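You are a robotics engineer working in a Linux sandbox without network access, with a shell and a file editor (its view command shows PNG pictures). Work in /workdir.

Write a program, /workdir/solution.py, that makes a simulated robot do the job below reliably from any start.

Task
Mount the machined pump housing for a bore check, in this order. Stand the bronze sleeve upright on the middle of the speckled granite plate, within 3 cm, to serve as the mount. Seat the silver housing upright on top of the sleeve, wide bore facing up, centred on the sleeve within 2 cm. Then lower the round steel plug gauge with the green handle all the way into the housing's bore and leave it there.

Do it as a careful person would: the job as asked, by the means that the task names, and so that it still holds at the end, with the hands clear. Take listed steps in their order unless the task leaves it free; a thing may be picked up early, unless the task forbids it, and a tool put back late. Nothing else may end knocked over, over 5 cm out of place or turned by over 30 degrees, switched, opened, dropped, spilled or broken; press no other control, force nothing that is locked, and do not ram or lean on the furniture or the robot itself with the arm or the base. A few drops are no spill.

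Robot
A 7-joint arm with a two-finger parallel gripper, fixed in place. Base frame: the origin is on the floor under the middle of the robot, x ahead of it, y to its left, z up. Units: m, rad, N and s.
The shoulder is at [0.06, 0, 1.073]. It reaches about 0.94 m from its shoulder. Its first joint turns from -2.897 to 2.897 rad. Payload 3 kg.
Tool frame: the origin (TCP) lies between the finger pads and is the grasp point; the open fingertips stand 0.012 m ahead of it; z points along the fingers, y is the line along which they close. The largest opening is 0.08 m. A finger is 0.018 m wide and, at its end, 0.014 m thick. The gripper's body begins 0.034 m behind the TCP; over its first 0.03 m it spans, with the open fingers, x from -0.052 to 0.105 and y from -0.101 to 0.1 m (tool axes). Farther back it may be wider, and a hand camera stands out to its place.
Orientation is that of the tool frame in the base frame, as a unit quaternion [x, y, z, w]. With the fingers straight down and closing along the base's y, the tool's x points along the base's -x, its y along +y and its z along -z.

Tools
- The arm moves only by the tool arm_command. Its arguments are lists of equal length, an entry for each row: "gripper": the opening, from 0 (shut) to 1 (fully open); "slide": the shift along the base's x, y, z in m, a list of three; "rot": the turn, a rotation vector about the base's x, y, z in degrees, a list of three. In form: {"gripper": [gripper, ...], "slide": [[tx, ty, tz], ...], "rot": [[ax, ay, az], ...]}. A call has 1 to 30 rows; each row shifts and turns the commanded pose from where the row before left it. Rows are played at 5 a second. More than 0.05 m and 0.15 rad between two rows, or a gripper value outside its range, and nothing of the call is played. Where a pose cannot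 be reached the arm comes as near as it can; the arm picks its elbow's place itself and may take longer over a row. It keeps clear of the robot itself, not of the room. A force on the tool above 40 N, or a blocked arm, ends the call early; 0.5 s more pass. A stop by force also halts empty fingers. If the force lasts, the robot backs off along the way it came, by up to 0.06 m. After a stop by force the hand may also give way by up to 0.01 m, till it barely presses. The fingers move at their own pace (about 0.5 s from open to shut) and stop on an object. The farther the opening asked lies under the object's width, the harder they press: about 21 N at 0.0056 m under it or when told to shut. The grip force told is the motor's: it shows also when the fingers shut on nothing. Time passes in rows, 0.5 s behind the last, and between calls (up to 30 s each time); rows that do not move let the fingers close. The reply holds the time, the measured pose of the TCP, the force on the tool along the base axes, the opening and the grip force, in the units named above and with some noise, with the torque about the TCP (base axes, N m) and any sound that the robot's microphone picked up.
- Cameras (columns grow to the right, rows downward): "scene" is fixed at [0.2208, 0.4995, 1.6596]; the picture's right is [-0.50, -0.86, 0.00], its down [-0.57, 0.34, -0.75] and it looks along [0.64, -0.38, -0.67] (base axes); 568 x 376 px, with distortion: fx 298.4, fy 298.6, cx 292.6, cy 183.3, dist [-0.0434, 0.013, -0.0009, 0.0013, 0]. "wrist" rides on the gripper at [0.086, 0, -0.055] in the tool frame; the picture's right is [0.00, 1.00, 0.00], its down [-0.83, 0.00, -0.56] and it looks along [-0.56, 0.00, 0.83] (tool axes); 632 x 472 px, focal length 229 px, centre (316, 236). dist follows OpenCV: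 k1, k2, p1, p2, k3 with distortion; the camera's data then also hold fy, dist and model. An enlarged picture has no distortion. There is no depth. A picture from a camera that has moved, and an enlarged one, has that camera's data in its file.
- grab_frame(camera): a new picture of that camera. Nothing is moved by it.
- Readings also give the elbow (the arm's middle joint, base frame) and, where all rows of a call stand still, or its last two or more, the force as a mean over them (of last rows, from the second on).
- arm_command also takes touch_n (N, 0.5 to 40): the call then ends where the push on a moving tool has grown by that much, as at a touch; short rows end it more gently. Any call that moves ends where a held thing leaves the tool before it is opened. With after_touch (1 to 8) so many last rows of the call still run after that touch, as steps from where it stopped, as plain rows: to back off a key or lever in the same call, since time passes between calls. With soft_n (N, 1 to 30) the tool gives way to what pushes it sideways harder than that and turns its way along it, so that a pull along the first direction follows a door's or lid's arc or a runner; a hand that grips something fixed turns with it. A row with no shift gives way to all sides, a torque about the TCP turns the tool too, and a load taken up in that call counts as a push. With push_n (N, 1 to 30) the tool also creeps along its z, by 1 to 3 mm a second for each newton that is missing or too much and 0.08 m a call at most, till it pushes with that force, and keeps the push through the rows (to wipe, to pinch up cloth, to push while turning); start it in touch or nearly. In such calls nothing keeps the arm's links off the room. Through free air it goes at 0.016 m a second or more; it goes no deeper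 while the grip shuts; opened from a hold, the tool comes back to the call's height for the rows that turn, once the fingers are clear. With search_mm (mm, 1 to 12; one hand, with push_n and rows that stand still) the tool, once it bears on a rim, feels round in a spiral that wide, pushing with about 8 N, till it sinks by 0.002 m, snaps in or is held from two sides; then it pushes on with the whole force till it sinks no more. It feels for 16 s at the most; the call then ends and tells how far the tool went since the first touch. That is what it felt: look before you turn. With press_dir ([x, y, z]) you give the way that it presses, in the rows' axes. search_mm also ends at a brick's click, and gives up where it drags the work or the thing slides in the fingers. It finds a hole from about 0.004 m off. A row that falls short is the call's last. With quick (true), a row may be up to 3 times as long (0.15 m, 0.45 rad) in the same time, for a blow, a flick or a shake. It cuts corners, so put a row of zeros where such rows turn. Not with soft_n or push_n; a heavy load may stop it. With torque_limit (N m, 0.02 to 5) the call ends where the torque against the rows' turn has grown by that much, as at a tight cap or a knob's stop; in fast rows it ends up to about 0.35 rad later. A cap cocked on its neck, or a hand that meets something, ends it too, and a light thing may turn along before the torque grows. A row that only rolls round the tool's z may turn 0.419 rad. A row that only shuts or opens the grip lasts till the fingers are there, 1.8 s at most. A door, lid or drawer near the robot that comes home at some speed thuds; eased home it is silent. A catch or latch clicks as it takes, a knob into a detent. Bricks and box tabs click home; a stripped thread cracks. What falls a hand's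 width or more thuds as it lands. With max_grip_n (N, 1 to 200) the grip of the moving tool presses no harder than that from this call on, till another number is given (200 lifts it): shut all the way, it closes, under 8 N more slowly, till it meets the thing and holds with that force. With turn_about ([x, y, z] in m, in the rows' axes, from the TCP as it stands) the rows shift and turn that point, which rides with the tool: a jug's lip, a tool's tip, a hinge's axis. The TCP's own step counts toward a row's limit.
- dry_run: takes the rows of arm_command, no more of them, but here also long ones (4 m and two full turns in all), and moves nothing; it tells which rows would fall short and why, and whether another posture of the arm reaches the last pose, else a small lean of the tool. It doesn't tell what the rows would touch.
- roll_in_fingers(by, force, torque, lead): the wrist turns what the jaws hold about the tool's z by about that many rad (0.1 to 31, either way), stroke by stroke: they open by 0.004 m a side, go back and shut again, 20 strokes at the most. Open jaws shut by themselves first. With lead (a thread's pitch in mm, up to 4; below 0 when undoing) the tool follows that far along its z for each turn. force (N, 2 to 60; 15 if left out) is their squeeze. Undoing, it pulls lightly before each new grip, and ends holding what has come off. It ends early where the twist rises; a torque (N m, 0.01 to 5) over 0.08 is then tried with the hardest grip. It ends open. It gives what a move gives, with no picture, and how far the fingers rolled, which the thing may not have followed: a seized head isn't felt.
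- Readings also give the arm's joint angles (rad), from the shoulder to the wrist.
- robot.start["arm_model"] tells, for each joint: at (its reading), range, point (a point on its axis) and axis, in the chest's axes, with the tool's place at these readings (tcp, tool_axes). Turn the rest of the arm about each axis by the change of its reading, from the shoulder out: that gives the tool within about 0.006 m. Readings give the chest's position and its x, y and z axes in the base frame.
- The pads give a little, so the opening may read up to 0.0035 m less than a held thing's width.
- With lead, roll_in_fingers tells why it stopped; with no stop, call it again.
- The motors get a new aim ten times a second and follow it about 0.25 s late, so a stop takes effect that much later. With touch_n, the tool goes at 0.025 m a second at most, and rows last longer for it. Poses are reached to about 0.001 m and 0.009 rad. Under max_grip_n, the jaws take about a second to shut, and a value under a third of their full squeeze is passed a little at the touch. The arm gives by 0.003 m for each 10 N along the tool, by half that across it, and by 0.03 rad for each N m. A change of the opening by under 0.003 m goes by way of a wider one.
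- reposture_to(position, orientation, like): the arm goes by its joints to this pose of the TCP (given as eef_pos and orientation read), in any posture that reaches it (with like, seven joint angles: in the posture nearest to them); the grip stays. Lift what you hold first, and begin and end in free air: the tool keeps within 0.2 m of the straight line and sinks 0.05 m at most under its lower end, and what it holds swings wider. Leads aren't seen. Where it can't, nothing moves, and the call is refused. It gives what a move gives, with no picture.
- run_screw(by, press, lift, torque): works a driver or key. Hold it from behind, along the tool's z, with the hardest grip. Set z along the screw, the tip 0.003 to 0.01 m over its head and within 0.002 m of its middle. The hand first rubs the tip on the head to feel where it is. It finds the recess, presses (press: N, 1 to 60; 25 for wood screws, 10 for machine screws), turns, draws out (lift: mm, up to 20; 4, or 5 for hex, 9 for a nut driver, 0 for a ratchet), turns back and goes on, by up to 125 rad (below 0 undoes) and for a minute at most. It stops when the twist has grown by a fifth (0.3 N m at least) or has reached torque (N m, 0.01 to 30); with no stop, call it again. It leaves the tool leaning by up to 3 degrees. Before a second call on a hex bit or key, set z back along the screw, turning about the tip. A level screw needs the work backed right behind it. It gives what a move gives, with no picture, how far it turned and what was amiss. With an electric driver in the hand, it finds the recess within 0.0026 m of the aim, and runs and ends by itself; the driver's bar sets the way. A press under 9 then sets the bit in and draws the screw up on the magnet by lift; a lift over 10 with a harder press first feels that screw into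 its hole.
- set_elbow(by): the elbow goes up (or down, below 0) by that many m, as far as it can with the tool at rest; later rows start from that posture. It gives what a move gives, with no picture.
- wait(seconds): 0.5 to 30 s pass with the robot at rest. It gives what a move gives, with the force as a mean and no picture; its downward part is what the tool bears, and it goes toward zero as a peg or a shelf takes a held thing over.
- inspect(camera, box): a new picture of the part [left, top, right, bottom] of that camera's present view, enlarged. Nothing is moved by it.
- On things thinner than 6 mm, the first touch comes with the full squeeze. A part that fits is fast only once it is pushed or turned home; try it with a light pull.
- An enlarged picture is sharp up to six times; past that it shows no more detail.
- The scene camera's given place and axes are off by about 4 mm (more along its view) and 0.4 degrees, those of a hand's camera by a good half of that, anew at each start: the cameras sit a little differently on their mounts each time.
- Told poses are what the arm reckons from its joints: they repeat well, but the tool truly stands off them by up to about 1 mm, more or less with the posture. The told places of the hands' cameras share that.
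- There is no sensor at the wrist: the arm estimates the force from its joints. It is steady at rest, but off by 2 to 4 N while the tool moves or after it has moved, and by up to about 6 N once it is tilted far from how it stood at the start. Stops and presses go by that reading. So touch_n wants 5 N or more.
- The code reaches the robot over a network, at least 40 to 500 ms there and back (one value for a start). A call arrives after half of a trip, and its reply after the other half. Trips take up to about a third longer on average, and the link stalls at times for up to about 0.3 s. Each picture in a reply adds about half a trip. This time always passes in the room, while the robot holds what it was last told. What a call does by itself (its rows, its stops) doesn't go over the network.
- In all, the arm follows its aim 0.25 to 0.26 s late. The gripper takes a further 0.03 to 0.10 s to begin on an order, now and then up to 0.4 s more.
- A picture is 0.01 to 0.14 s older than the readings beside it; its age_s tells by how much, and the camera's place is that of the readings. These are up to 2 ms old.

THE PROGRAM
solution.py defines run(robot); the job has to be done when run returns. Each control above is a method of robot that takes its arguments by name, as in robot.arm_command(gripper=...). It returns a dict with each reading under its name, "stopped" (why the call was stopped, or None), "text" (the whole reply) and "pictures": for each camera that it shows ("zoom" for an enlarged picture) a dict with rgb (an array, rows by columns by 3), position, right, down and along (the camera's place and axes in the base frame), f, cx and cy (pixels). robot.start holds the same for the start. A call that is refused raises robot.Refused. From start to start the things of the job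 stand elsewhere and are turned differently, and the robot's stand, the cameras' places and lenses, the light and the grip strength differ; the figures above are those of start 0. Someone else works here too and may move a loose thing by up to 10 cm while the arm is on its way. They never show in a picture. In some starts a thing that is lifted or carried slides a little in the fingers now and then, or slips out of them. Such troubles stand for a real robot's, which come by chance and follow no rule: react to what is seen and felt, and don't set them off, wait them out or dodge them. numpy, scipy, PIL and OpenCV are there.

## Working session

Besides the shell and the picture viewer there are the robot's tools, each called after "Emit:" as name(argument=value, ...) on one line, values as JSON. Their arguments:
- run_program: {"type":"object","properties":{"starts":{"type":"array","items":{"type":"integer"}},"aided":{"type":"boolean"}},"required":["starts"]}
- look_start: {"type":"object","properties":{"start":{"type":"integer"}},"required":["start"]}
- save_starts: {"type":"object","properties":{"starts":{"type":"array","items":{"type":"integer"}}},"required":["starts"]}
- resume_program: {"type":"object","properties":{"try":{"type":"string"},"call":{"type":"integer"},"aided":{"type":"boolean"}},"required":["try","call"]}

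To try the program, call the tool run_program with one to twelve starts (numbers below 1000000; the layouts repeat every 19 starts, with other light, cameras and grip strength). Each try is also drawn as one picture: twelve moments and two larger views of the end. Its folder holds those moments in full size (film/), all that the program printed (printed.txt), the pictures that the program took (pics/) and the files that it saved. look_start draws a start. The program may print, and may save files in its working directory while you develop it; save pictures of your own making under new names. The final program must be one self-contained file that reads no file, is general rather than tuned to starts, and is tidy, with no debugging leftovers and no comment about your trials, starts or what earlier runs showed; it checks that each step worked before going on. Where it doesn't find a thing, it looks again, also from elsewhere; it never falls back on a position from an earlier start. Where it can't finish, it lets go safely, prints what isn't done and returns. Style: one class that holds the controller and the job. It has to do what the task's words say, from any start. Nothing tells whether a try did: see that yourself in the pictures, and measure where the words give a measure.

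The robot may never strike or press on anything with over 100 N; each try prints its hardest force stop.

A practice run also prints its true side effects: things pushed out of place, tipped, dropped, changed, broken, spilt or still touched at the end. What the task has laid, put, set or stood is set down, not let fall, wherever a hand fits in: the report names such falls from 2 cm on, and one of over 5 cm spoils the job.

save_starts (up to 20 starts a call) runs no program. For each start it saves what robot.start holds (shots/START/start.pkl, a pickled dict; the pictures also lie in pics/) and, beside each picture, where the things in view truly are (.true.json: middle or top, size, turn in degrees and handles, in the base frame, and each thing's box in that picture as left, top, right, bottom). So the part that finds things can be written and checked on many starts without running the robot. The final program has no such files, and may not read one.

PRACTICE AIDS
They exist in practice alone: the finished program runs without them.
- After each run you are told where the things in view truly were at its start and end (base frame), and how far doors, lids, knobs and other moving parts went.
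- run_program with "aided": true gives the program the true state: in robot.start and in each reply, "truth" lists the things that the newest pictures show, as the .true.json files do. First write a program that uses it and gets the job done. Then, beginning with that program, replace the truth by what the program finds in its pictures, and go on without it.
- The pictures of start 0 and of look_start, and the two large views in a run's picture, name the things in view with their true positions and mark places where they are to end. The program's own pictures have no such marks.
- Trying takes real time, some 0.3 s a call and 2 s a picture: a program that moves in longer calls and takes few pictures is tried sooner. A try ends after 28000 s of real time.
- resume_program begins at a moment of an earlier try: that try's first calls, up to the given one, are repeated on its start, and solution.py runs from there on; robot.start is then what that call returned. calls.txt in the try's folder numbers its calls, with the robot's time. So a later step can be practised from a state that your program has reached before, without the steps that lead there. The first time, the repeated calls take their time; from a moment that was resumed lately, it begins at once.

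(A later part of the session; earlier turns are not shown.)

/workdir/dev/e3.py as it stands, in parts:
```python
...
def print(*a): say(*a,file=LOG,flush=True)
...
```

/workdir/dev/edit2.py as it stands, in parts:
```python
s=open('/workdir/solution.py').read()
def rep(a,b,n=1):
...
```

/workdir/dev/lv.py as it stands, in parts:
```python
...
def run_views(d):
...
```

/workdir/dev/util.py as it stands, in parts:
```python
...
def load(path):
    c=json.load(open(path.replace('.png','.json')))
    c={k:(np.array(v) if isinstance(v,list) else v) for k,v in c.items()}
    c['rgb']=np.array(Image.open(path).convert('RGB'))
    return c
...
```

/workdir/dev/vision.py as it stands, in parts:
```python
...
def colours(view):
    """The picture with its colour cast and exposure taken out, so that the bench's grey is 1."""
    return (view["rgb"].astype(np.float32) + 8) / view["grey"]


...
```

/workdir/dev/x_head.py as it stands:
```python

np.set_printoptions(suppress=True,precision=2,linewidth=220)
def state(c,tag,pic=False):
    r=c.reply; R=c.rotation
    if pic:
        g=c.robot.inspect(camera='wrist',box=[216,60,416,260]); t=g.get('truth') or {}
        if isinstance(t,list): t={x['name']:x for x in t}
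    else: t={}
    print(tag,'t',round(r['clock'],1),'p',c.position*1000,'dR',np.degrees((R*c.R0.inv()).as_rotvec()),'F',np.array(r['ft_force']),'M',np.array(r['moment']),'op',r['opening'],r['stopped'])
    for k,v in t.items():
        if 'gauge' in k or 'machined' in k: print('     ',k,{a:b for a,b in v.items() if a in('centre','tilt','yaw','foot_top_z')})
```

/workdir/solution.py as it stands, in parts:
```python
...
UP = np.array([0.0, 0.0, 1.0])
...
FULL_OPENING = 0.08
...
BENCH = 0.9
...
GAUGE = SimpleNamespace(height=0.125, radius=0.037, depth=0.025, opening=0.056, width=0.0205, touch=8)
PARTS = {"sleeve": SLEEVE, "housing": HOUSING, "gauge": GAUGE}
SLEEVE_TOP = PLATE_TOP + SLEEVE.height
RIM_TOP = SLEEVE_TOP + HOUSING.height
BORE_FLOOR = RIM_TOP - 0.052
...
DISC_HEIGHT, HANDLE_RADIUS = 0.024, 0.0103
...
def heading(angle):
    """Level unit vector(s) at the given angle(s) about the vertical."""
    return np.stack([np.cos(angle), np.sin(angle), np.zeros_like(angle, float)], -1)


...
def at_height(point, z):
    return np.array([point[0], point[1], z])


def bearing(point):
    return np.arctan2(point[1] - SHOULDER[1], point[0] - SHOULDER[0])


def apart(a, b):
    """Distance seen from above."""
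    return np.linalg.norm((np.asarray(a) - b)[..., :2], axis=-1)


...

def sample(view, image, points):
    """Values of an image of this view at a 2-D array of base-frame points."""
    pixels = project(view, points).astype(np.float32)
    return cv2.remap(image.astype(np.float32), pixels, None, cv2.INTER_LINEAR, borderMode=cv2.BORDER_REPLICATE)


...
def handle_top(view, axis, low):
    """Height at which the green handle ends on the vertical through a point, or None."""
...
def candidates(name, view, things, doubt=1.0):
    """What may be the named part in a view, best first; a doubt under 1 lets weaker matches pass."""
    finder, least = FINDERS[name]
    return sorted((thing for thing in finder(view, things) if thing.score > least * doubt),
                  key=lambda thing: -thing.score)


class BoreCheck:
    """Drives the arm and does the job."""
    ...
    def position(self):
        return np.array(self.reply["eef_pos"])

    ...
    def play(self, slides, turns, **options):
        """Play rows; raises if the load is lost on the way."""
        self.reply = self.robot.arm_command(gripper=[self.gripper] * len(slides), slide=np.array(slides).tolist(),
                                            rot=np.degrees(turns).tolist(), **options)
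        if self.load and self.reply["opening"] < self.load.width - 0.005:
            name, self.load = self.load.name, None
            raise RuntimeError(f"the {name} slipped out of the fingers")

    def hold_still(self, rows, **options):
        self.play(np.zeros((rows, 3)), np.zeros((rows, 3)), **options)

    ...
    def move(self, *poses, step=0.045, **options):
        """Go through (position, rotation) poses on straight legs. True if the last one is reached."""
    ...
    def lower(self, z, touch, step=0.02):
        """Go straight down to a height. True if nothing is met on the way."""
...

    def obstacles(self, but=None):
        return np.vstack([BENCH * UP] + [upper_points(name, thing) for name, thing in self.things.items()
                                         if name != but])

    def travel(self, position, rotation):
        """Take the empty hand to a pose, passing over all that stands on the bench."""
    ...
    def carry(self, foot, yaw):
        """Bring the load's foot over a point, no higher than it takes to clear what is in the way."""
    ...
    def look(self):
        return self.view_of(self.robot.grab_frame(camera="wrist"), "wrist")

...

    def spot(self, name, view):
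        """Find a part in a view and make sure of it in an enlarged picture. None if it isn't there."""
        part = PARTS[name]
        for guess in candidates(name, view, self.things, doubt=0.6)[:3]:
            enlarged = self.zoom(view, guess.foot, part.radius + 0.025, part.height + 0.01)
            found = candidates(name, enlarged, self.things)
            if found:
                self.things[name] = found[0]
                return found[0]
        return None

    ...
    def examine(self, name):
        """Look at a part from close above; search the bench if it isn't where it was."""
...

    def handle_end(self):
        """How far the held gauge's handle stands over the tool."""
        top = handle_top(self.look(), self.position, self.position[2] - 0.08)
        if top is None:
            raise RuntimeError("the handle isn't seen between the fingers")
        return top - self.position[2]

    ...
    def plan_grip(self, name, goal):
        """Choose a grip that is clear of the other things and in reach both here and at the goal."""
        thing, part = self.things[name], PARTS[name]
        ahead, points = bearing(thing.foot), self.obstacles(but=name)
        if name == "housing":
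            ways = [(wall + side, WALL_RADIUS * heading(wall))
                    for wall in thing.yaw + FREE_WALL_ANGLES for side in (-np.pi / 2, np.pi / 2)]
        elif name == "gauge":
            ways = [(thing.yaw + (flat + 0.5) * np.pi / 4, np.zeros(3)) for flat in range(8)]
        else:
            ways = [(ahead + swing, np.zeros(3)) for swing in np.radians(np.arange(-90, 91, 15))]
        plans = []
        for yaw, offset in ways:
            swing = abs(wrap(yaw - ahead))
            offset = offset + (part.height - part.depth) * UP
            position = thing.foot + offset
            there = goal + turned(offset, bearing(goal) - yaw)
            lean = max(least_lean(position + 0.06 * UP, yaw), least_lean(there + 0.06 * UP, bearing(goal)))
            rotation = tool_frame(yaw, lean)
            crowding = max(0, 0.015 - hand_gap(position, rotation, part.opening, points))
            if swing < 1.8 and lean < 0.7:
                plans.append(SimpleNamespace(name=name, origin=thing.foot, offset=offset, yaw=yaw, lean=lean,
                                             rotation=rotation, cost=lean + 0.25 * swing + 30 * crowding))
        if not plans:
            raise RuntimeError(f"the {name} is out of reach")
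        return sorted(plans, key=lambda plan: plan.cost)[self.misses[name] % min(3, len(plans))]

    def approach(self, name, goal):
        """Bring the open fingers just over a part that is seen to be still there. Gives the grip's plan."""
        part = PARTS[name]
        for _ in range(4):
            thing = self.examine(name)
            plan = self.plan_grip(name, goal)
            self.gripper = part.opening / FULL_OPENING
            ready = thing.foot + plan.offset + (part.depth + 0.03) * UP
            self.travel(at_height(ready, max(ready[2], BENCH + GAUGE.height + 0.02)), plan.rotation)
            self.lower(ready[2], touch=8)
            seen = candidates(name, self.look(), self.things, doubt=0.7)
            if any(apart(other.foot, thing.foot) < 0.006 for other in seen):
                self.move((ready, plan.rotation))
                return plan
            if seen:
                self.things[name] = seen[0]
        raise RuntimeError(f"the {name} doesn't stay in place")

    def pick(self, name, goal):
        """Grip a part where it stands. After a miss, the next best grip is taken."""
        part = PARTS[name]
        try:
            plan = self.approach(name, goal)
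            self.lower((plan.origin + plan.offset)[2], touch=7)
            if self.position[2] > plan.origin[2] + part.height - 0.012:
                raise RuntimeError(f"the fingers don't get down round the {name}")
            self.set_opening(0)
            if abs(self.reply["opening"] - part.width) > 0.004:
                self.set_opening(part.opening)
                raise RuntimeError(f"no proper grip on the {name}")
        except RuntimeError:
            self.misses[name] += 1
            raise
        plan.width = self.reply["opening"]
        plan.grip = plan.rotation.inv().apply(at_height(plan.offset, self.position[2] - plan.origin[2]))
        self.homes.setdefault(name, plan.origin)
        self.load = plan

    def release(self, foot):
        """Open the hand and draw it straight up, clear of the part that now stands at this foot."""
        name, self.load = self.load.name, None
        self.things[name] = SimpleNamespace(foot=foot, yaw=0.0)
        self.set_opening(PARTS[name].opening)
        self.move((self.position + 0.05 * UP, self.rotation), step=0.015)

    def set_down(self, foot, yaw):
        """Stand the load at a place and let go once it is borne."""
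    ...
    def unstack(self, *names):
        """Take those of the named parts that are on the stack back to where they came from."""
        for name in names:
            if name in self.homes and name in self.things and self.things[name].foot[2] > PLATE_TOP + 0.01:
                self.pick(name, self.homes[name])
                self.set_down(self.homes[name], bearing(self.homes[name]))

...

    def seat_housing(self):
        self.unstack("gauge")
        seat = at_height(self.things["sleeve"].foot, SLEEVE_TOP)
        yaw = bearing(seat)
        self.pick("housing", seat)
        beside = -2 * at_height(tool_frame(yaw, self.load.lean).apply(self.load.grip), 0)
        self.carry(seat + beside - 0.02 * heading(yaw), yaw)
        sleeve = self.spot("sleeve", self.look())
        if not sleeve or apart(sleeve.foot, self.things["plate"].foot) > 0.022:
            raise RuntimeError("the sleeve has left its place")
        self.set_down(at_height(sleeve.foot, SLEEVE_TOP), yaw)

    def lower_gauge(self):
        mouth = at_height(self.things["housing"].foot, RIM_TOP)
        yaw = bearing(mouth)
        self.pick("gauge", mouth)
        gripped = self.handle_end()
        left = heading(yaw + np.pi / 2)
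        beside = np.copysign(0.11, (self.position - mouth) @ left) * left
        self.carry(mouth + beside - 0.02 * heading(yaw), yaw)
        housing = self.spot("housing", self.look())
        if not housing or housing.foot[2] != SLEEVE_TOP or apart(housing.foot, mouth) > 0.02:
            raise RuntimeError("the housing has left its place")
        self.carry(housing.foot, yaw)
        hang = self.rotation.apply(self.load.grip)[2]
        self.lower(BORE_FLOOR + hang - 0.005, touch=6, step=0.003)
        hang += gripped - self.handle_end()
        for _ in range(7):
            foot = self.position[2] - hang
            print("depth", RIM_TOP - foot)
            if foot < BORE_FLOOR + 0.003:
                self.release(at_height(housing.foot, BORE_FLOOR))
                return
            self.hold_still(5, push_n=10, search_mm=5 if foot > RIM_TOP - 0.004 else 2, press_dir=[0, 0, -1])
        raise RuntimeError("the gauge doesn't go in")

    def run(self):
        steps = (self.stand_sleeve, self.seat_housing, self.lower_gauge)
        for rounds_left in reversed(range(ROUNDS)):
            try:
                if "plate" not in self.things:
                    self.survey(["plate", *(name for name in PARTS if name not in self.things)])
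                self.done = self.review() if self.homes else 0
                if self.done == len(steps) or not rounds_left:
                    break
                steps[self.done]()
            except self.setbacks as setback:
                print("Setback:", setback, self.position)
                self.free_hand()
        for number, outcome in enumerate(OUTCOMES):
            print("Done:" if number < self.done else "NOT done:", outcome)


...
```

```bash
cd /workdir && cat dev/sol_v020.py dev/x_head.py > solution.py; cat >> solution.py <<'E'
def run(robot):
    c=BoreCheck(robot); c.gripper=0
    c.reply=robot.wait(seconds=0.5); c.R0=c.rotation; p0=c.position
    def err(tag):
        print(tag,'pos',(c.position-p0)*1000,'rot',np.degrees((c.rotation*c.R0.inv()).as_rotvec()))
    for i in range(6):
        c.play([[-.02,.02,0]]*2,[[0,0,0]]*2); c.play([[.02,-.02,0]]*2,[[0,0,0]]*2); err('back')
        if i%2: c.hold_still(3); err('   still')
    for i in range(5):
        c.play([[0,0,.01]]*2,[[0,0,0]]*2); c.play([[0,0,-.004]]*5,[[0,0,0]]*5,touch_n=6); err('down')
        if i%2: c.hold_still(3); err('   still')
E
```

```text
(no output)
```

Emit:
resume_program(try="020_start109", call=92)

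```text
start 109: the program ran to its end; ended at 195 s after 28 calls; force stops 0; side effects: bore gauge is still touched; picture: runs/023_start109/film.png
truly, at the start (base frame, m): bronze sleeve middle [0.461, 0.28, 0.927], turned 19.0 degrees; granite surface plate middle [0.75, 0.277, 0.925], turned -26.0 degrees; machined pump housing middle [0.48, 0.697, 0.944], turned -70.0 degrees; plug gauge middle [0.345, 0.624, 0.962], turned -132.0 degrees; No 2 housing's bore top [0.482, 0.699, 0.934], turned -46.0 degrees; parts scale tare button middle [0.102, 0.704, 0.919], slid to -0.0 (shut 0.0, open 0.002); blotted card middle [0.212, 0.636, 0.9], its own corners [[0.14, 0.654, 0.9], [0.23, 0.565, 0.9], [0.284, 0.618, 0.9], [0.194, 0.708, 0.9]], 100% lying open
truly, at the end (base frame, m): bronze sleeve middle [0.747, 0.274, 0.977], turned 6.0 degrees; granite surface plate middle [0.75, 0.277, 0.925], turned -26.0 degrees; machined pump housing middle [0.746, 0.274, 1.048], turned -114.0 degrees; plug gauge middle [0.75, 0.274, 1.182], turned 179.0 degrees; No 2 housing's bore top [0.749, 0.274, 1.038], turned -90.0 degrees
truly, parts that move: parts scale tare button slides from 0 (shut) to 2 (open) mm: -0 at the start, -0 to -0 on the way, -0 at the end
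back pos [-0.5 -0.3  0.4] rot [ 0.02 -0.11 -0.  ]
back pos [-0.4 -0.1 -0.3] rot [ 0.02 -0.11 -0.  ]
   still pos [-0.6  0.  -0.4] rot [ 0.02 -0.11 -0.  ]
back pos [-0.7  0.  -0.1] rot [ 0.02 -0.11 -0.  ]
back pos [-0.8  0.4  0.2] rot [ 0.01 -0.11  0.11]
   still pos [-0.2  0.   0.1] rot [ 0.02 -0.11 -0.  ]
back pos [-0.7 -0.1  0.1] rot [ 0.01 -0.11  0.11]
back pos [-0.5 -0.1 -0.3] rot [ 0.02 -0.11 -0.  ]
   still pos [-0.5 -0.4 -0.4] rot [ 0.02 -0.11 -0.  ]
down pos [-0.3  0.3  0.3] rot [ 0.02 -0.11 -0.  ]
down pos [ 0.  -0.7  0. ] rot [ 0.02 -0.11 -0.  ]
   still pos [-0.2 -0.6 -0.2] rot [ 0.02 -0.11 -0.  ]
down pos [-0.2 -0.8  0.1] rot [ 0.02 -0.11 -0.  ]
down pos [-0.3 -0.1  0.5] rot [ 0.02 -0.11 -0.  ]
   still pos [-0.1 -0.2  0.1] rot [0. 0. 0.]
down pos [-0.4 -0.2 -0.3] rot [ 0.02 -0.11 -0.  ]
```

```bash
cd /workdir && cat dev/sol_v020.py dev/x_head.py > solution.py; cat >> solution.py <<'E'
def run(robot):
    c=BoreCheck(robot); c.gripper=0
    c.reply=robot.wait(seconds=0.5); c.R0=c.rotation
    state(c,'start',True)
    for i in range(3):
        tw=np.outer(np.radians([2,2,-2,-2,-2,-2,2,2]*3),UP)
        c.play(0*tw,tw,push_n=10,press_dir=[0,0,-1])
        state(c,'twist',True)
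        if c.position[2]<1.143: break
E
```

```text
(no output)
```

Emit:
resume_program(try="020_start109", call=97, aided=true)

```text
start 109: the program ran to its end; ended at 217 s after 8 calls; force stops 0; side effects: bore gauge is still touched; picture: runs/024_start109/film.png
truly, at the start (base frame, m): bronze sleeve middle [0.461, 0.28, 0.927], turned 19.0 degrees; granite surface plate middle [0.75, 0.277, 0.925], turned -26.0 degrees; machined pump housing middle [0.48, 0.697, 0.944], turned -70.0 degrees; plug gauge middle [0.345, 0.624, 0.962], turned -132.0 degrees; No 2 housing's bore top [0.482, 0.699, 0.934], turned -46.0 degrees; parts scale tare button middle [0.102, 0.704, 0.919], slid to -0.0 (shut 0.0, open 0.002); blotted card middle [0.212, 0.636, 0.9], its own corners [[0.14, 0.654, 0.9], [0.23, 0.565, 0.9], [0.284, 0.618, 0.9], [0.194, 0.708, 0.9]], 100% lying open
truly, at the end (base frame, m): bronze sleeve middle [0.747, 0.274, 0.977], turned 6.0 degrees; granite surface plate middle [0.75, 0.277, 0.925], turned -26.0 degrees; machined pump housing middle [0.745, 0.277, 1.048], turned -115.0 degrees; plug gauge middle [0.748, 0.276, 1.146], turned 180.0 degrees
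truly, parts that move: parts scale tare button slides from 0 (shut) to 2 (open) mm: -0 at the start, -0 to -0 on the way, -0 at the end
start t 198.4 p [ 748.7  275.9 1184. ] dR [0. 0. 0.] F [ 0.3  1.6 -3.2] M [-0.02  0.04  0.04] op 0.0202 None
      machined pump housing {'centre': [0.745, 0.278, 1.048], 'yaw': -116.0, 'tilt': 0, 'foot_top_z': [1.004, 1.092]}
      plug gauge {'centre': [0.748, 0.276, 1.146], 'yaw': 179.0, 'tilt': 1, 'foot_top_z': [1.083, 1.21]}
twist t 204.4 p [ 749.1  275.9 1183.7] dR [-0.18 -0.17  0.67] F [ 2.   0.8 -0.3] M [-0.05 -0.07 -0.08] op 0.0202 None
      machined pump housing {'centre': [0.745, 0.277, 1.048], 'yaw': -115.0, 'tilt': 0, 'foot_top_z': [1.004, 1.092]}
      plug gauge {'centre': [0.749, 0.276, 1.146], 'yaw': 179.0, 'tilt': 1, 'foot_top_z': [1.083, 1.209]}
twist t 210.5 p [ 748.3  275.7 1183.4] dR [-0.22  0.05  0.68] F [ 0.  -1.3  1.5] M [-0.04 -0.12 -0.15] op 0.0202 None
      machined pump housing {'centre': [0.745, 0.277, 1.048], 'yaw': -115.0, 'tilt': 0, 'foot_top_z': [1.004, 1.092]}
      plug gauge {'centre': [0.748, 0.276, 1.146], 'yaw': 180.0, 'tilt': 1, 'foot_top_z': [1.083, 1.209]}
twist t 216.6 p [ 748.6  275.6 1183.1] dR [-0.22 -0.07  0.79] F [0.7 0.4 0.6] M [-0.16  0.14 -0.24] op 0.0202 None
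      machined pump housing {'centre': [0.745, 0.277, 1.048], 'yaw': -115.0, 'tilt': 0, 'foot_top_z': [1.004, 1.092]}
      plug gauge {'centre': [0.748, 0.276, 1.146], 'yaw': 180.0, 'tilt': 1, 'foot_top_z': [1.082, 1.209]}
```

Emit:
resume_program(try="020_start102", call=65, aided=true)

```text
start 102: the program ran to its end; ended at 134 s after 8 calls; force stops 0; side effects: bore gauge is still touched; picture: runs/025_start102/film.png
truly, at the start (base frame, m): bronze sleeve middle [0.324, 0.468, 0.927], turned -172.0 degrees; granite surface plate middle [0.716, 0.346, 0.925], turned -22.0 degrees; machined pump housing middle [0.495, 0.657, 0.944], turned -165.0 degrees; plug gauge middle [0.28, 0.602, 0.962], turned 33.0 degrees; No 2 housing's bore top [0.496, 0.655, 0.934], turned -141.0 degrees
truly, at the end (base frame, m): bronze sleeve middle [0.717, 0.347, 0.977], turned 155.0 degrees; granite surface plate middle [0.716, 0.346, 0.925], turned -22.0 degrees; machined pump housing middle [0.71, 0.348, 1.048], turned 165.0 degrees; plug gauge middle [0.71, 0.345, 1.103], turned 5.0 degrees
truly, parts that move: parts scale tare button slides from 0 (shut) to 2 (open) mm: -0 at the start, -0 to -0 on the way, -0 at the end
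start t 117.5 p [ 711.2  343.1 1186.9] dR [0. 0. 0.] F [ 2.8 -5.4 -0.7] M [-0.22 -0.11  0.27] op 0.0204 None
      machined pump housing {'centre': [0.715, 0.347, 1.048], 'yaw': 163.0, 'tilt': 1, 'foot_top_z': [1.004, 1.093]}
      plug gauge {'centre': [0.713, 0.344, 1.149], 'yaw': 5.0, 'tilt': 1, 'foot_top_z': [1.085, 1.212]}
twist t 123.1 p [ 709.8  344.9 1180.9] dR [ 0.27  0.43 -0.2 ] F [-1.6 -0.4 -5.4] M [-0.23  0.06  0.1 ] op 0.0204 None
      machined pump housing {'centre': [0.71, 0.348, 1.048], 'yaw': 163.0, 'tilt': 0, 'foot_top_z': [1.004, 1.092]}
      plug gauge {'centre': [0.711, 0.345, 1.143], 'yaw': 5.0, 'tilt': 0, 'foot_top_z': [1.08, 1.206]}
twist t 128.6 p [ 709.5  344.6 1160.1] dR [ 0.27  0.43 -0.2 ] F [-1.3  0.3 -0.2] M [-0.31 -0.21  0.08] op 0.0204 None
      machined pump housing {'centre': [0.71, 0.348, 1.048], 'yaw': 164.0, 'tilt': 0, 'foot_top_z': [1.004, 1.092]}
      plug gauge {'centre': [0.711, 0.345, 1.122], 'yaw': 5.0, 'tilt': 0, 'foot_top_z': [1.059, 1.185]}
twist t 134.2 p [ 709.6  344.7 1140.3] dR [ 0.26  0.08 -0.33] F [-1.7  3.2  2.4] M [-0.48 -0.19 -0.03] op 0.0204 None
      machined pump housing {'centre': [0.71, 0.348, 1.048], 'yaw': 165.0, 'tilt': 0, 'foot_top_z': [1.004, 1.092]}
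      plug gauge {'centre': [0.71, 0.345, 1.103], 'yaw': 5.0, 'tilt': 0, 'foot_top_z': [1.04, 1.165]}
```

```bash
cd /workdir && cat dev/sol_v020.py dev/x_head.py > solution.py; cat >> solution.py <<'E'
def run(robot):
    c=BoreCheck(robot); c.gripper=0
    c.reply=robot.wait(seconds=0.5); c.R0=c.rotation
    state(c,'start',True)
    for i in range(3):
        a=np.linspace(0,1,25)
        tilts=np.radians(2)*np.sin(np.pi*a)[:,None]*heading(6*np.pi*a)
        tw=np.diff(tilts,axis=0)
        c.play(0*tw,tw,push_n=12,press_dir=[0,0,-1],turn_about=[0,0,-.09])
        state(c,'rock',True)
        if c.position[2]<1.143: break
E
```

```text
(no output)
```

Emit:
resume_program(try="020_start109", call=97, aided=true)

```text
start 109: the program ran to its end; ended at 211 s after 6 calls; force stops 0; side effects: bore gauge is still touched; picture: runs/026_start109/film.png
truly, at the start (base frame, m): bronze sleeve middle [0.461, 0.28, 0.927], turned 19.0 degrees; granite surface plate middle [0.75, 0.277, 0.925], turned -26.0 degrees; machined pump housing middle [0.48, 0.697, 0.944], turned -70.0 degrees; plug gauge middle [0.345, 0.624, 0.962], turned -132.0 degrees; No 2 housing's bore top [0.482, 0.699, 0.934], turned -46.0 degrees; parts scale tare button middle [0.102, 0.704, 0.919], slid to -0.0 (shut 0.0, open 0.002); blotted card middle [0.212, 0.636, 0.9], its own corners [[0.14, 0.654, 0.9], [0.23, 0.565, 0.9], [0.284, 0.618, 0.9], [0.194, 0.708, 0.9]], 100% lying open
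truly, at the end (base frame, m): bronze sleeve middle [0.747, 0.274, 0.977], turned 6.0 degrees; granite surface plate middle [0.75, 0.277, 0.925], turned -26.0 degrees; machined pump housing middle [0.745, 0.278, 1.048], turned -115.0 degrees; plug gauge middle [0.748, 0.277, 1.103], turned 179.0 degrees
truly, parts that move: parts scale tare button slides from 0 (shut) to 2 (open) mm: -0 at the start, -0 to -0 on the way, -0 at the end
start t 198.4 p [ 748.7  275.9 1184. ] dR [0. 0. 0.] F [ 0.3  1.6 -3.2] M [-0.02  0.04  0.04] op 0.0202 None
      machined pump housing {'centre': [0.745, 0.278, 1.048], 'yaw': -116.0, 'tilt': 0, 'foot_top_z': [1.004, 1.092]}
      plug gauge {'centre': [0.748, 0.276, 1.146], 'yaw': 179.0, 'tilt': 1, 'foot_top_z': [1.083, 1.21]}
rock t 204.4 p [ 748.6  276.6 1159. ] dR [-0.44 -0.11  0.75] F [-1.4  0.9  2.3] M [-0.22 -0.07 -0.03] op 0.0202 None
      machined pump housing {'centre': [0.745, 0.278, 1.048], 'yaw': -115.0, 'tilt': 1, 'foot_top_z': [1.003, 1.093]}
      plug gauge {'centre': [0.748, 0.277, 1.121], 'yaw': 180.0, 'tilt': 1, 'foot_top_z': [1.058, 1.185]}
rock t 210.5 p [ 748.5  276.7 1140.5] dR [-0.22 -0.41  0.42] F [-0.2  1.5  3.4] M [-0.11 -0.06 -0.1 ] op 0.0202 None
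      machined pump housing {'centre': [0.745, 0.278, 1.048], 'yaw': -115.0, 'tilt': 1, 'foot_top_z': [1.003, 1.093]}
      plug gauge {'centre': [0.748, 0.277, 1.103], 'yaw': 179.0, 'tilt': 1, 'foot_top_z': [1.04, 1.166]}
```

Emit:
resume_program(try="020_start109", call=94, aided=true)

```text
start 109: the program ran to its end; ended at 182 s after 8 calls; force stops 0; side effects: bore gauge is still touched; picture: runs/027_start109/film.png
truly, at the start (base frame, m): bronze sleeve middle [0.461, 0.28, 0.927], turned 19.0 degrees; granite surface plate middle [0.75, 0.277, 0.925], turned -26.0 degrees; machined pump housing middle [0.48, 0.697, 0.944], turned -70.0 degrees; plug gauge middle [0.345, 0.624, 0.962], turned -132.0 degrees; No 2 housing's bore top [0.482, 0.699, 0.934], turned -46.0 degrees; parts scale tare button middle [0.102, 0.704, 0.919], slid to -0.0 (shut 0.0, open 0.002); blotted card middle [0.212, 0.636, 0.9], its own corners [[0.14, 0.654, 0.9], [0.23, 0.565, 0.9], [0.284, 0.618, 0.9], [0.194, 0.708, 0.9]], 100% lying open
truly, at the end (base frame, m): bronze sleeve middle [0.747, 0.274, 0.977], turned 6.0 degrees; granite surface plate middle [0.75, 0.277, 0.925], turned -26.0 degrees; machined pump housing middle [0.747, 0.274, 1.048], turned -113.0 degrees; plug gauge middle [0.75, 0.274, 1.113], turned 178.0 degrees
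truly, parts that move: parts scale tare button slides from 0 (shut) to 2 (open) mm: -0 at the start, -0 to -0 on the way, -0 at the end
start t 163.6 p [ 749.9  273.9 1191.6] dR [0. 0. 0.] F [ 0.  -0.8 -6.3] M [0.08 0.21 0.1 ] op 0.0202 None
      machined pump housing {'centre': [0.746, 0.274, 1.048], 'yaw': -114.0, 'tilt': 0, 'foot_top_z': [1.004, 1.092]}
      plug gauge {'centre': [0.75, 0.274, 1.154], 'yaw': 179.0, 'tilt': 1, 'foot_top_z': [1.091, 1.217]}
rock t 169.6 p [ 748.2  273.2 1189.5] dR [-0.18 -0.02 -0.39] F [-3.4 -1.   4.3] M [-0.14  0.07 -0.01] op 0.0202 None
      machined pump housing {'centre': [0.746, 0.274, 1.048], 'yaw': -114.0, 'tilt': 0, 'foot_top_z': [1.004, 1.092]}
      plug gauge {'centre': [0.749, 0.273, 1.152], 'yaw': 179.0, 'tilt': 1, 'foot_top_z': [1.089, 1.215]}
rock t 175.6 p [ 749.5  273.6 1180.7] dR [ 0.03  0.04 -1.06] F [1.4 2.  2.9] M [ 0.01 -0.11 -0.11] op 0.0202 None
      machined pump housing {'centre': [0.747, 0.274, 1.048], 'yaw': -114.0, 'tilt': 0, 'foot_top_z': [1.004, 1.092]}
      plug gauge {'centre': [0.75, 0.274, 1.143], 'yaw': 178.0, 'tilt': 0, 'foot_top_z': [1.08, 1.206]}
rock t 181.7 p [ 749.5  274.1 1149.5] dR [-0.15 -0.24 -1.08] F [3.  1.7 1.7] M [-0.01  0.12 -0.1 ] op 0.0202 None
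      machined pump housing {'centre': [0.747, 0.274, 1.048], 'yaw': -113.0, 'tilt': 0, 'foot_top_z': [1.004, 1.092]}
      plug gauge {'centre': [0.75, 0.274, 1.113], 'yaw': 178.0, 'tilt': 0, 'foot_top_z': [1.05, 1.175]}
```

```bash
cd /workdir && cp dev/sol_v020.py solution.py && cat > dev/edit3.py <<'E'
s=open('/workdir/solution.py').read()
def rep(a,b,n=1):
    global s
    assert s.count(a)==n,(a,s.count(a))
    s=s.replace(a,b)
rep('''    def spot(self, name, view):
        """Find a part in a view and make sure of it in an enlarged picture. None if it isn't there."""
''','''    def spot(self, name, view, doubt=1.0):
        """Find a part in a view and make sure of it in an enlarged picture. None if it isn't there."""
''')
rep('''found = candidates(name, enlarged, self.things)''','''found = candidates(name, enlarged, self.things, doubt)''')
rep('''    def handle_end(self):''','''    def sight(self, name, side):
        """Find the part at the top of the stack again, with the load held off to one side of it."""
        expected = self.things[name].foot
        yaw = bearing(expected)
        for distance in (0.1, 0.15):
            self.carry(expected + PARTS[name].height * UP + distance * side - 0.02 * heading(yaw), yaw)
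            thing = self.spot(name, self.look(), doubt=0.8)
            if thing and np.linalg.norm(thing.foot - expected) < 0.012:
                return thing.foot + PARTS[name].height * UP
        raise RuntimeError(f"the {name} has left its place")

    def handle_end(self):''')
a=s.index('    def approach(self'); b=s.index('    def pick(self')
s=s[:a]+'''    def approach(self, name, goal):
        """Bring the open fingers just over a part that is seen to be still there. Gives the grip's plan."""
        part, doubted = PARTS[name], []
        for _ in range(4):
            thing = self.examine(name)
            plan = self.plan_grip(name, goal)
            self.gripper = part.opening / FULL_OPENING
            ready = thing.foot + plan.offset + (part.depth + 0.03) * UP
            self.travel(at_height(ready, max(ready[2], BENCH + GAUGE.height + 0.02)), plan.rotation)
            self.lower(ready[2], touch=8)
            view = self.look()
            seen = candidates(name, view, self.things, doubt=0.7)
            if (any(same_place(view, other.foot, thing.foot, part.height) for other in seen)
                    or any(apart(foot, thing.foot) < 0.003 for foot in doubted)):
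                self.move((ready, plan.rotation))
                return plan
            doubted.append(thing.foot)
            if seen:
                self.things[name] = seen[0]
        raise RuntimeError(f"the {name} doesn't stay in place")

'''+s[b:]
rep('''def sample(view, image, points):''','''def same_place(view, foot, other, height):
    """Whether a view can't tell two places of a part apart; it is least sure along its line of sight."""
    sight = foot + height * UP - view.position
    across = np.linalg.norm(np.cross(other - foot, sight)) / np.linalg.norm(sight)
    return across < 0.005 and np.linalg.norm(other - foot) < 0.018


def sample(view, image, points):''')
rep('''        plan.width = self.reply["opening"]
        plan.grip = plan.rotation.inv().apply(at_height(plan.offset, self.position[2] - plan.origin[2]))
        self.homes.setdefault(name, plan.origin)
        self.load = plan
''','''        fingers, ahead = self.rotation.apply(UP), heading(plan.yaw)
        grip = self.rotation.inv().apply(self.position - plan.origin)
        grip[1] = plan.rotation.inv().apply(plan.offset)[1]
        self.load = SimpleNamespace(name=name, origin=plan.origin, yaw=plan.yaw, width=self.reply["opening"],
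                                    lean=np.arctan2(fingers @ ahead, -fingers @ UP), grip=grip)
        self.homes.setdefault(name, plan.origin)
''')
rep('''offset=offset, yaw=yaw, lean=lean,
                                             rotation=rotation, cost''','''offset=offset, yaw=yaw,
                                             rotation=rotation, cost''')
rep('''SimpleNamespace(name=name, origin=thing.foot, offset=offset, yaw=yaw,
                                             rotation=rotation, cost=lean''','''SimpleNamespace(origin=thing.foot, offset=offset, yaw=yaw, rotation=rotation,
                                             cost=lean''')
a=s.index('    def seat_housing(self'); b=s.index('    def run(self')
s=s[:a]+'''    def seat_housing(self):
        self.unstack("gauge")
        seat = at_height(self.things["sleeve"].foot, SLEEVE_TOP)
        yaw = bearing(seat)
        self.pick("housing", seat)
        seat = self.sight("sleeve", side=-np.sign(self.load.grip[1]) * heading(yaw + np.pi / 2))
        self.set_down(seat, yaw)

    def lower_gauge(self):
        mouth = at_height(self.things["housing"].foot, RIM_TOP)
        yaw = bearing(mouth)
        self.pick("gauge", mouth)
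        gripped = self.handle_end()
        left = heading(yaw + np.pi / 2)
        mouth = self.sight("housing", side=np.copysign(1, (self.position - mouth) @ left) * left)
        self.carry(mouth, yaw)
        hang = self.rotation.apply(self.load.grip)[2]
        self.lower(BORE_FLOOR + hang - 0.005, touch=6, step=0.003)
        for attempt in range(1, 10):
            foot = self.position[2] - hang - gripped + self.handle_end()
            print("depth", RIM_TOP - foot)
            if foot < BORE_FLOOR + 0.003:
                self.release(at_height(mouth, BORE_FLOOR))
                return
            if foot > RIM_TOP - 0.003 and attempt % 3 == 0:
                self.hold_still(5, push_n=10, search_mm=5, press_dir=[0, 0, -1])
            else:
                self.rock(pivot=(foot + DISC_HEIGHT / 2 - self.position[2]) * UP)
        raise RuntimeError("the gauge doesn't go in")

'''+s[b:]
rep('''    def obstacles(self, but=None):''','''    def rock(self, pivot):
        """Press down lightly while tilting round a narrow cone, which lets a close fit slide in."""
        share = np.linspace(0, 1, 29)
        tilts = np.radians(2) * np.sin(np.pi * share)[:, None] * heading(7 * np.pi * share)
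        turns = np.diff(tilts, axis=0)
        self.play(0 * turns, turns, push_n=12, press_dir=[0, 0, -1], turn_about=pivot.tolist())

    def obstacles(self, but=None):''')
rep('''print("depth", RIM_TOP - foot)''','''print("depth", round(RIM_TOP - foot, 4))''')
open('/workdir/solution.py','w').write(s)
E
python3 dev/edit3.py && python3 -c "import solution" && grep -n "load\.\(rotation\|offset\)" solution.py; awk 'length>120' solution.py
```

```text
(no output)
```

Emit:
run_program(starts=[104,106,109,112,113,114,115,116,117,118,125,126])

```text
start 104: the program ran to its end; ended at 139 s after 77 calls; force stops 0; side effects: none; picture: runs/028_start104/film.png
truly, at the start (base frame, m): bronze sleeve middle [0.463, 0.39, 0.927], turned -158.0 degrees; granite surface plate middle [0.61, 0.185, 0.925], turned 127.0 degrees; machined pump housing middle [0.524, 0.534, 0.944], turned -60.0 degrees; plug gauge middle [0.3, 0.547, 0.962], turned 177.0 degrees; No 2 housing's bore top [0.526, 0.536, 0.934], turned -36.0 degrees
truly, at the end (base frame, m): bronze sleeve middle [0.613, 0.182, 0.977], turned 177.0 degrees; granite surface plate middle [0.61, 0.185, 0.925], turned 127.0 degrees; machined pump housing middle [0.609, 0.182, 1.048], turned -115.0 degrees; plug gauge middle [0.612, 0.182, 1.102], turned 130.0 degrees
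truly, parts that move: parts scale tare button slides from 0 (shut) to 2 (open) mm: -0 at the start, -0 to -0 on the way, -0 at the end
depth 0.0084
depth 0.0211
depth 0.0435
depth 0.0522
Done: the sleeve stands on the middle of the plate
Done: the housing is seated on the sleeve
Done: the gauge is all the way in the bore

start 106: the program ran to its end; ended at 201 s after 103 calls; force stops 0; side effects: none; picture: runs/028_start106/film.png
truly, at the start (base frame, m): bronze sleeve middle [0.393, 0.354, 0.927], turned -81.0 degrees; granite surface plate middle [0.8, 0.361, 0.925], turned 82.0 degrees; machined pump housing middle [0.462, 0.667, 0.944], turned 58.0 degrees; plug gauge middle [0.527, 0.494, 0.962], turned 155.0 degrees; No 2 housing's bore top [0.459, 0.668, 0.934], turned 82.0 degrees; blotted card middle [0.212, 0.636, 0.9], its own corners [[0.14, 0.654, 0.9], [0.23, 0.565, 0.9], [0.284, 0.618, 0.9], [0.194, 0.708, 0.9]], 100% lying open
truly, at the end (base frame, m): bronze sleeve middle [0.795, 0.361, 0.977], turned -102.0 degrees; granite surface plate middle [0.8, 0.361, 0.925], turned 82.0 degrees; machined pump housing middle [0.792, 0.36, 1.048], turned 62.0 degrees; plug gauge middle [0.79, 0.36, 1.102], turned 139.0 degrees
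truly, parts that move: parts scale tare button slides from 0 (shut) to 2 (open) mm: -0 at the start, -0 to -0 on the way, -0 at the end
Setback: the housing slipped out of the fingers [0.4648 0.6813 1.0632]
depth 0.0005
depth 0.0004
depth 0.0005
depth 0.0067
depth 0.0234
depth 0.0496
Done: the sleeve stands on the middle of the plate
Done: the housing is seated on the sleeve
Done: the gauge is all the way in the bore

start 109: the program ran to its end; ended at 195 s after 118 calls; force stops 0; side effects: none; picture: runs/028_start109/film.png
truly, at the start (base frame, m): bronze sleeve middle [0.461, 0.28, 0.927], turned 19.0 degrees; granite surface plate middle [0.75, 0.277, 0.925], turned -26.0 degrees; machined pump housing middle [0.48, 0.697, 0.944], turned -70.0 degrees; plug gauge middle [0.345, 0.624, 0.962], turned -132.0 degrees; No 2 housing's bore top [0.482, 0.699, 0.934], turned -46.0 degrees; parts scale tare button middle [0.102, 0.704, 0.919], slid to -0.0 (shut 0.0, open 0.002); blotted card middle [0.212, 0.636, 0.9], its own corners [[0.14, 0.654, 0.9], [0.23, 0.565, 0.9], [0.284, 0.618, 0.9], [0.194, 0.708, 0.9]], 100% lying open
truly, at the end (base frame, m): bronze sleeve middle [0.746, 0.274, 0.977], turned 6.0 degrees; granite surface plate middle [0.75, 0.277, 0.925], turned -26.0 degrees; machined pump housing middle [0.747, 0.271, 1.048], turned -115.0 degrees; plug gauge middle [0.75, 0.271, 1.102], turned 179.0 degrees
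truly, parts that move: parts scale tare button slides from 0 (shut) to 2 (open) mm: -0 at the start, -0 to -0 on the way, -0 at the end
Setback: the gauge slipped out of the fingers [0.4892 0.5145 1.0479]
Setback: the gauge slipped out of the fingers [0.6467 0.396  1.174 ]
Setback: the gauge slipped out of the fingers [0.6157 0.4238 1.1167]
depth 0.0523
Done: the sleeve stands on the middle of the plate
Done: the housing is seated on the sleeve
Done: the gauge is all the way in the bore

start 112: the program ran to its end; ended at 163 s after 86 calls; force stops 0; side effects: none; picture: runs/028_start112/film.png
truly, at the start (base frame, m): bronze sleeve middle [0.554, 0.406, 0.927], turned 67.0 degrees; granite surface plate middle [0.747, 0.233, 0.925], turned -52.0 degrees; machined pump housing middle [0.605, 0.555, 0.944], turned -32.0 degrees; plug gauge middle [0.436, 0.45, 0.962], turned -1.0 degrees; blotted card middle [0.177, 0.601, 0.9], its own corners [[0.105, 0.619, 0.9], [0.195, 0.529, 0.9], [0.249, 0.583, 0.9], [0.159, 0.673, 0.9]], 100% lying open; parts scale tare button middle [0.074, 0.675, 0.919], slid to -0.0 (shut 0.0, open 0.002); parts scale middle [0.096, 0.775, 0.909], turned -45.0 degrees; inspection card middle [0.333, 0.757, 0.901], turned -135.0 degrees
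truly, at the end (base frame, m): bronze sleeve middle [0.746, 0.234, 0.977], turned 17.0 degrees; granite surface plate middle [0.747, 0.233, 0.925], turned -52.0 degrees; machined pump housing middle [0.745, 0.233, 1.048], turned -33.0 degrees; plug gauge middle [0.746, 0.235, 1.102], turned -49.0 degrees
truly, parts that move: parts scale tare button slides from 0 (shut) to 2 (open) mm: -0 at the start, -0 to -0 on the way, -0 at the end
Setback: the gauge slipped out of the fingers [0.4663 0.4333 1.048 ]
depth 0.0057
depth 0.0281
depth 0.0515
Done: the sleeve stands on the middle of the plate
Done: the housing is seated on the sleeve
Done: the gauge is all the way in the bore

start 113: the program ran to its end; ended at 133 s after 68 calls; force stops 0; side effects: none; picture: runs/028_start113/film.png
truly, at the start (base frame, m): bronze sleeve middle [0.447, 0.29, 0.927], turned -163.0 degrees; granite surface plate middle [0.718, 0.341, 0.925], turned -159.0 degrees; machined pump housing middle [0.548, 0.583, 0.944], turned -11.0 degrees; plug gauge middle [0.36, 0.542, 0.962], turned 33.0 degrees; No 2 housing's bore top [0.547, 0.585, 0.934], turned 13.0 degrees
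truly, at the end (base frame, m): bronze sleeve middle [0.718, 0.342, 0.977], turned -172.0 degrees; granite surface plate middle [0.718, 0.341, 0.925], turned -159.0 degrees; machined pump housing middle [0.717, 0.342, 1.048], turned -28.0 degrees; plug gauge middle [0.717, 0.345, 1.102], turned 5.0 degrees
truly, parts that move: parts scale tare button slides from 0 (shut) to 2 (open) mm: -0 at the start, -0 to -0 on the way, -0 at the end
depth 0.0519
Done: the sleeve stands on the middle of the plate
Done: the housing is seated on the sleeve
Done: the gauge is all the way in the bore

start 114: the program ran to its end; ended at 157 s after 89 calls; force stops 0; side effects: none; picture: runs/028_start114/film.png
truly, at the start (base frame, m): bronze sleeve middle [0.512, -0.065, 0.927], turned 178.0 degrees; granite surface plate middle [0.793, -0.259, 0.925], turned -119.0 degrees; machined pump housing middle [0.841, 0.024, 0.944], turned -73.0 degrees; plug gauge middle [0.698, 0.247, 0.962], turned -26.0 degrees; parts scale tare button middle [0.593, 0.425, 0.919], slid to -0.0 (shut 0.0, open 0.002); blotted card middle [0.6, 0.3, 0.9], its own corners [[0.562, 0.363, 0.9], [0.562, 0.236, 0.9], [0.638, 0.236, 0.9], [0.638, 0.363, 0.9]], 100% lying open
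truly, at the end (base frame, m): bronze sleeve middle [0.788, -0.258, 0.977], turned 167.0 degrees; granite surface plate middle [0.793, -0.259, 0.925], turned -119.0 degrees; machined pump housing middle [0.786, -0.255, 1.048], turned -71.0 degrees; plug gauge middle [0.788, -0.254, 1.102], turned -87.0 degrees; No 2 housing's bore top [0.788, -0.254, 1.038], turned -47.0 degrees
truly, parts that move: parts scale tare button slides from 0 (shut) to 2 (open) mm: -0 at the start, -0 to -0 on the way, -0 at the end
depth 0.0116
depth 0.0347
depth 0.0515
Done: the sleeve stands on the middle of the plate
Done: the housing is seated on the sleeve
Done: the gauge is all the way in the bore

start 115: the program ran to its end; ended at 115 s after 71 calls; force stops 0; side effects: none; picture: runs/028_start115/film.png
truly, at the start (base frame, m): bronze sleeve middle [0.525, -0.072, 0.927], turned -50.0 degrees; granite surface plate middle [0.773, -0.197, 0.925], turned 92.0 degrees; machined pump housing middle [0.893, 0.146, 0.944], turned -65.0 degrees; plug gauge middle [0.641, 0.186, 0.962], turned 169.0 degrees; blotted card middle [0.6, 0.3, 0.9], its own corners [[0.562, 0.363, 0.9], [0.562, 0.237, 0.9], [0.638, 0.236, 0.9], [0.638, 0.363, 0.9]], 100% lying open
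truly, at the end (base frame, m): bronze sleeve middle [0.774, -0.198, 0.977], turned -58.0 degrees; granite surface plate middle [0.773, -0.197, 0.925], turned 92.0 degrees; machined pump housing middle [0.772, -0.199, 1.048], turned -69.0 degrees; plug gauge middle [0.774, -0.197, 1.102], turned 141.0 degrees
truly, parts that move: parts scale tare button slides from 0 (shut) to 2 (open) mm: -0 at the start, -0 to -0 on the way, -0 at the end
depth 0.0101
depth 0.0315
depth 0.0519
Done: the sleeve stands on the middle of the plate
Done: the housing is seated on the sleeve
Done: the gauge is all the way in the bore

start 116: the program ran to its end; ended at 156 s after 88 calls; force stops 0; side effects: none; picture: runs/028_start116/film.png
truly, at the start (base frame, m): bronze sleeve middle [0.44, 0.398, 0.927], turned -48.0 degrees; granite surface plate middle [0.672, 0.257, 0.925], turned 22.0 degrees; machined pump housing middle [0.583, 0.575, 0.944], turned -54.0 degrees; plug gauge middle [0.36, 0.658, 0.962], turned 117.0 degrees; No 2 housing's bore top [0.585, 0.578, 0.934], turned -30.0 degrees; blotted card middle [0.177, 0.601, 0.9], its own corners [[0.105, 0.619, 0.9], [0.195, 0.529, 0.9], [0.248, 0.583, 0.9], [0.159, 0.673, 0.9]], 100% lying open
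truly, at the end (base frame, m): bronze sleeve middle [0.674, 0.256, 0.977], turned -72.0 degrees; granite surface plate middle [0.672, 0.257, 0.925], turned 22.0 degrees; machined pump housing middle [0.673, 0.257, 1.048], turned -111.0 degrees; plug gauge middle [0.676, 0.257, 1.102], turned 88.0 degrees; No 2 housing's bore top [0.676, 0.257, 1.038], turned -87.0 degrees
truly, parts that move: parts scale tare button slides from 0 (shut) to 2 (open) mm: -0 at the start, -0 to -0 on the way, -0 at the end
depth 0.0024
depth 0.0105
depth 0.0133
depth 0.0193
depth 0.039
depth 0.0523
Done: the sleeve stands on the middle of the plate
Done: the housing is seated on the sleeve
Done: the gauge is all the way in the bore

start 117: the program ran to its end; ended at 117 s after 74 calls; force stops 0; side effects: none; picture: runs/028_start117/film.png
truly, at the start (base frame, m): bronze sleeve middle [0.249, 0.356, 0.927], turned -179.0 degrees; granite surface plate middle [0.629, 0.12, 0.925], turned -51.0 degrees; machined pump housing middle [0.59, 0.477, 0.944], turned 8.0 degrees; plug gauge middle [0.43, 0.389, 0.962], turned -73.0 degrees; blotted card middle [0.141, 0.566, 0.9], its own corners [[0.07, 0.584, 0.9], [0.159, 0.494, 0.9], [0.213, 0.548, 0.9], [0.123, 0.637, 0.9]], 100% lying open; parts scale tare button middle [0.028, 0.629, 0.919], slid to -0.0 (shut 0.0, open 0.002); parts scale middle [0.05, 0.729, 0.909], turned -45.0 degrees; inspection card middle [0.287, 0.711, 0.901], turned -135.0 degrees
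truly, at the end (base frame, m): bronze sleeve middle [0.628, 0.123, 0.977], turned 131.0 degrees; granite surface plate middle [0.629, 0.12, 0.925], turned -51.0 degrees; machined pump housing middle [0.628, 0.122, 1.048], turned -33.0 degrees; plug gauge middle [0.629, 0.125, 1.102], turned -100.0 degrees
truly, parts that move: parts scale tare button slides from 0 (shut) to 2 (open) mm: -0 at the start, -0 to -0 on the way, -0 at the end
depth 0.052
Done: the sleeve stands on the middle of the plate
Done: the housing is seated on the sleeve
Done: the gauge is all the way in the bore

start 118: the program ran to its end; ended at 144 s after 73 calls; force stops 0; side effects: none; picture: runs/028_start118/film.png
truly, at the start (base frame, m): bronze sleeve middle [0.409, 0.288, 0.927], turned -132.0 degrees; granite surface plate middle [0.734, 0.344, 0.925], turned 33.0 degrees; machined pump housing middle [0.5, 0.582, 0.944], turned 114.0 degrees; plug gauge middle [0.282, 0.467, 0.962], turned -117.0 degrees; No 2 housing's bore top [0.498, 0.58, 0.934], turned 138.0 degrees
truly, at the end (base frame, m): bronze sleeve middle [0.731, 0.344, 0.977], turned -145.0 degrees; granite surface plate middle [0.734, 0.344, 0.925], turned 33.0 degrees; machined pump housing middle [0.732, 0.346, 1.048], turned 71.0 degrees; plug gauge middle [0.729, 0.346, 1.102], turned -176.0 degrees
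truly, parts that move: parts scale tare button slides from 0 (shut) to 2 (open) mm: -0 at the start, -0 to -0 on the way, -0 at the end
depth 0.0096
depth 0.0298
depth 0.0521
Done: the sleeve stands on the middle of the plate
Done: the housing is seated on the sleeve
Done: the gauge is all the way in the bore

start 125: the program ran to its end; ended at 156 s after 75 calls; force stops 0; side effects: none; picture: runs/028_start125/film.png
truly, at the start (base frame, m): bronze sleeve middle [0.393, 0.354, 0.927], turned -81.0 degrees; granite surface plate middle [0.8, 0.361, 0.925], turned 82.0 degrees; machined pump housing middle [0.462, 0.667, 0.944], turned 58.0 degrees; plug gauge middle [0.527, 0.494, 0.962], turned 155.0 degrees; No 2 housing's bore top [0.459, 0.668, 0.934], turned 82.0 degrees; blotted card middle [0.212, 0.636, 0.9], its own corners [[0.14, 0.654, 0.9], [0.23, 0.565, 0.9], [0.284, 0.618, 0.9], [0.194, 0.708, 0.9]], 100% lying open; parts scale tare button middle [0.124, 0.78, 0.919], slid to -0.0 (shut 0.0, open 0.002)
truly, at the end (base frame, m): bronze sleeve middle [0.795, 0.359, 0.977], turned -102.0 degrees; granite surface plate middle [0.8, 0.361, 0.925], turned 82.0 degrees; machined pump housing middle [0.797, 0.359, 1.048], turned 61.0 degrees; plug gauge middle [0.794, 0.36, 1.102], turned 138.0 degrees
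truly, parts that move: parts scale tare button slides from 0 (shut) to 2 (open) mm: -0 at the start, -0 to -0 on the way, -0 at the end
depth 0.0001
depth 0.0004
depth 0.0008
depth 0.0528
Done: the sleeve stands on the middle of the plate
Done: the housing is seated on the sleeve
Done: the gauge is all the way in the bore

start 126: the program ran to its end; ended at 179 s after 113 calls; force stops 0; side effects: none; picture: runs/028_start126/film.png
truly, at the start (base frame, m): bronze sleeve middle [0.433, 0.274, 0.927], turned 1.0 degrees; granite surface plate middle [0.658, 0.176, 0.925], turned -137.0 degrees; machined pump housing middle [0.506, 0.407, 0.944], turned -137.0 degrees; plug gauge middle [0.415, 0.575, 0.962], turned 50.0 degrees; No 2 housing's bore top [0.509, 0.406, 0.934], turned -113.0 degrees
truly, at the end (base frame, m): bronze sleeve middle [0.661, 0.175, 0.977], turned -20.0 degrees; granite surface plate middle [0.658, 0.176, 0.925], turned -137.0 degrees; machined pump housing middle [0.659, 0.176, 1.048], turned -128.0 degrees; plug gauge middle [0.662, 0.175, 1.102], turned -8.0 degrees
truly, parts that move: parts scale tare button slides from 0 (shut) to 2 (open) mm: -0 at the start, -0 to -0 on the way, -0 at the end
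Setback: the gauge slipped out of the fingers [0.5007 0.4437 1.0481]
Setback: the gauge slipped out of the fingers [0.5505 0.364  1.1126]
depth 0.0002
depth 0.0051
depth 0.016
depth 0.0487
depth 0.0524
Done: the sleeve stands on the middle of the plate
Done: the housing is seated on the sleeve
Done: the gauge is all the way in the bore
```

```bash
cd /workdir/dev && cp ../solution.py sol_v028.py && cat > t_slide.py <<'E'
from lv import *
for d in sorted(glob.glob('/workdir/runs/028_*')+glob.glob('/workdir/runs/020_start10[089]')+glob.glob('/workdir/runs/019_start5[25]')):
    V=run_views(os.path.basename(d)); out=[]
    for n,v in V.items():
        if v.cam!='wrist': continue
        # fingers shut on the handle?
        pts=v.tcp+v.R.apply([[0.009,s*.016,0.002] for s in(-1,1)])
        dark=sample(v,v.colours.mean(2),pts[None])[0].max()<.55
        t=handle_top(v,v.tcp,v.tcp[2]-.08)
        if t and dark and t-v.tcp[2]>-.012: out.append(f'{v.tcp[2]:.2f}:{(t-v.tcp[2])*1000:.0f}')
    print(d[-12:],open(d+'/printed.txt').read().count('gauge slipped'),' '.join(out))
E
python3 t_slide.py
```

```text
/019_start52 1 1.00:24 1.00:24 1.22:24 1.17:24
/019_start55 1 1.00:21 1.00:22 1.22:21 1.18:21
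020_start100 2 1.00:24 1.00:24 1.00:25 1.22:25 1.18:24
020_start108 2 1.00:22 1.00:23 1.00:23 1.22:23 1.19:23
020_start109 3 1.00:24 1.00:24 1.22:24 1.19:24 1.00:24 1.00:23 1.00:23 1.22:23 1.18:23
028_start104 0 1.00:23 1.22:23 1.18:23 1.17:23 1.15:23 1.14:23
028_start106 0 1.00:23 1.22:23 1.19:23 1.19:23 1.19:23 1.19:23 1.17:23 1.14:23
028_start109 3 1.00:24 1.00:24 1.00:24 1.00:23 1.22:23 1.14:23
028_start112 1 1.00:22 1.00:21 1.22:21 1.19:22 1.16:21 1.14:22
028_start113 0 1.00:23 1.22:23 1.14:23
028_start114 0 1.00:25 1.22:25 1.18:25 1.16:25 1.14:25
028_start115 0 1.00:24 1.22:23 1.18:23 1.16:24 1.14:24
028_start116 0 1.00:23 1.22:23 1.19:23 1.18:23 1.18:23 1.17:23 1.15:23 1.14:23
028_start117 0 1.00:24 1.22:24 1.14:24
028_start118 0 1.00:23 1.22:23 1.18:23 1.16:23 1.14:23
028_start125 0 1.00:23 1.22:23 1.19:23 1.19:23 1.19:23 1.14:23
028_start126 2 1.00:24 1.00:24 1.00:24 1.22:24 1.19:24 1.19:24 1.18:24 1.14:24 1.14:25
```

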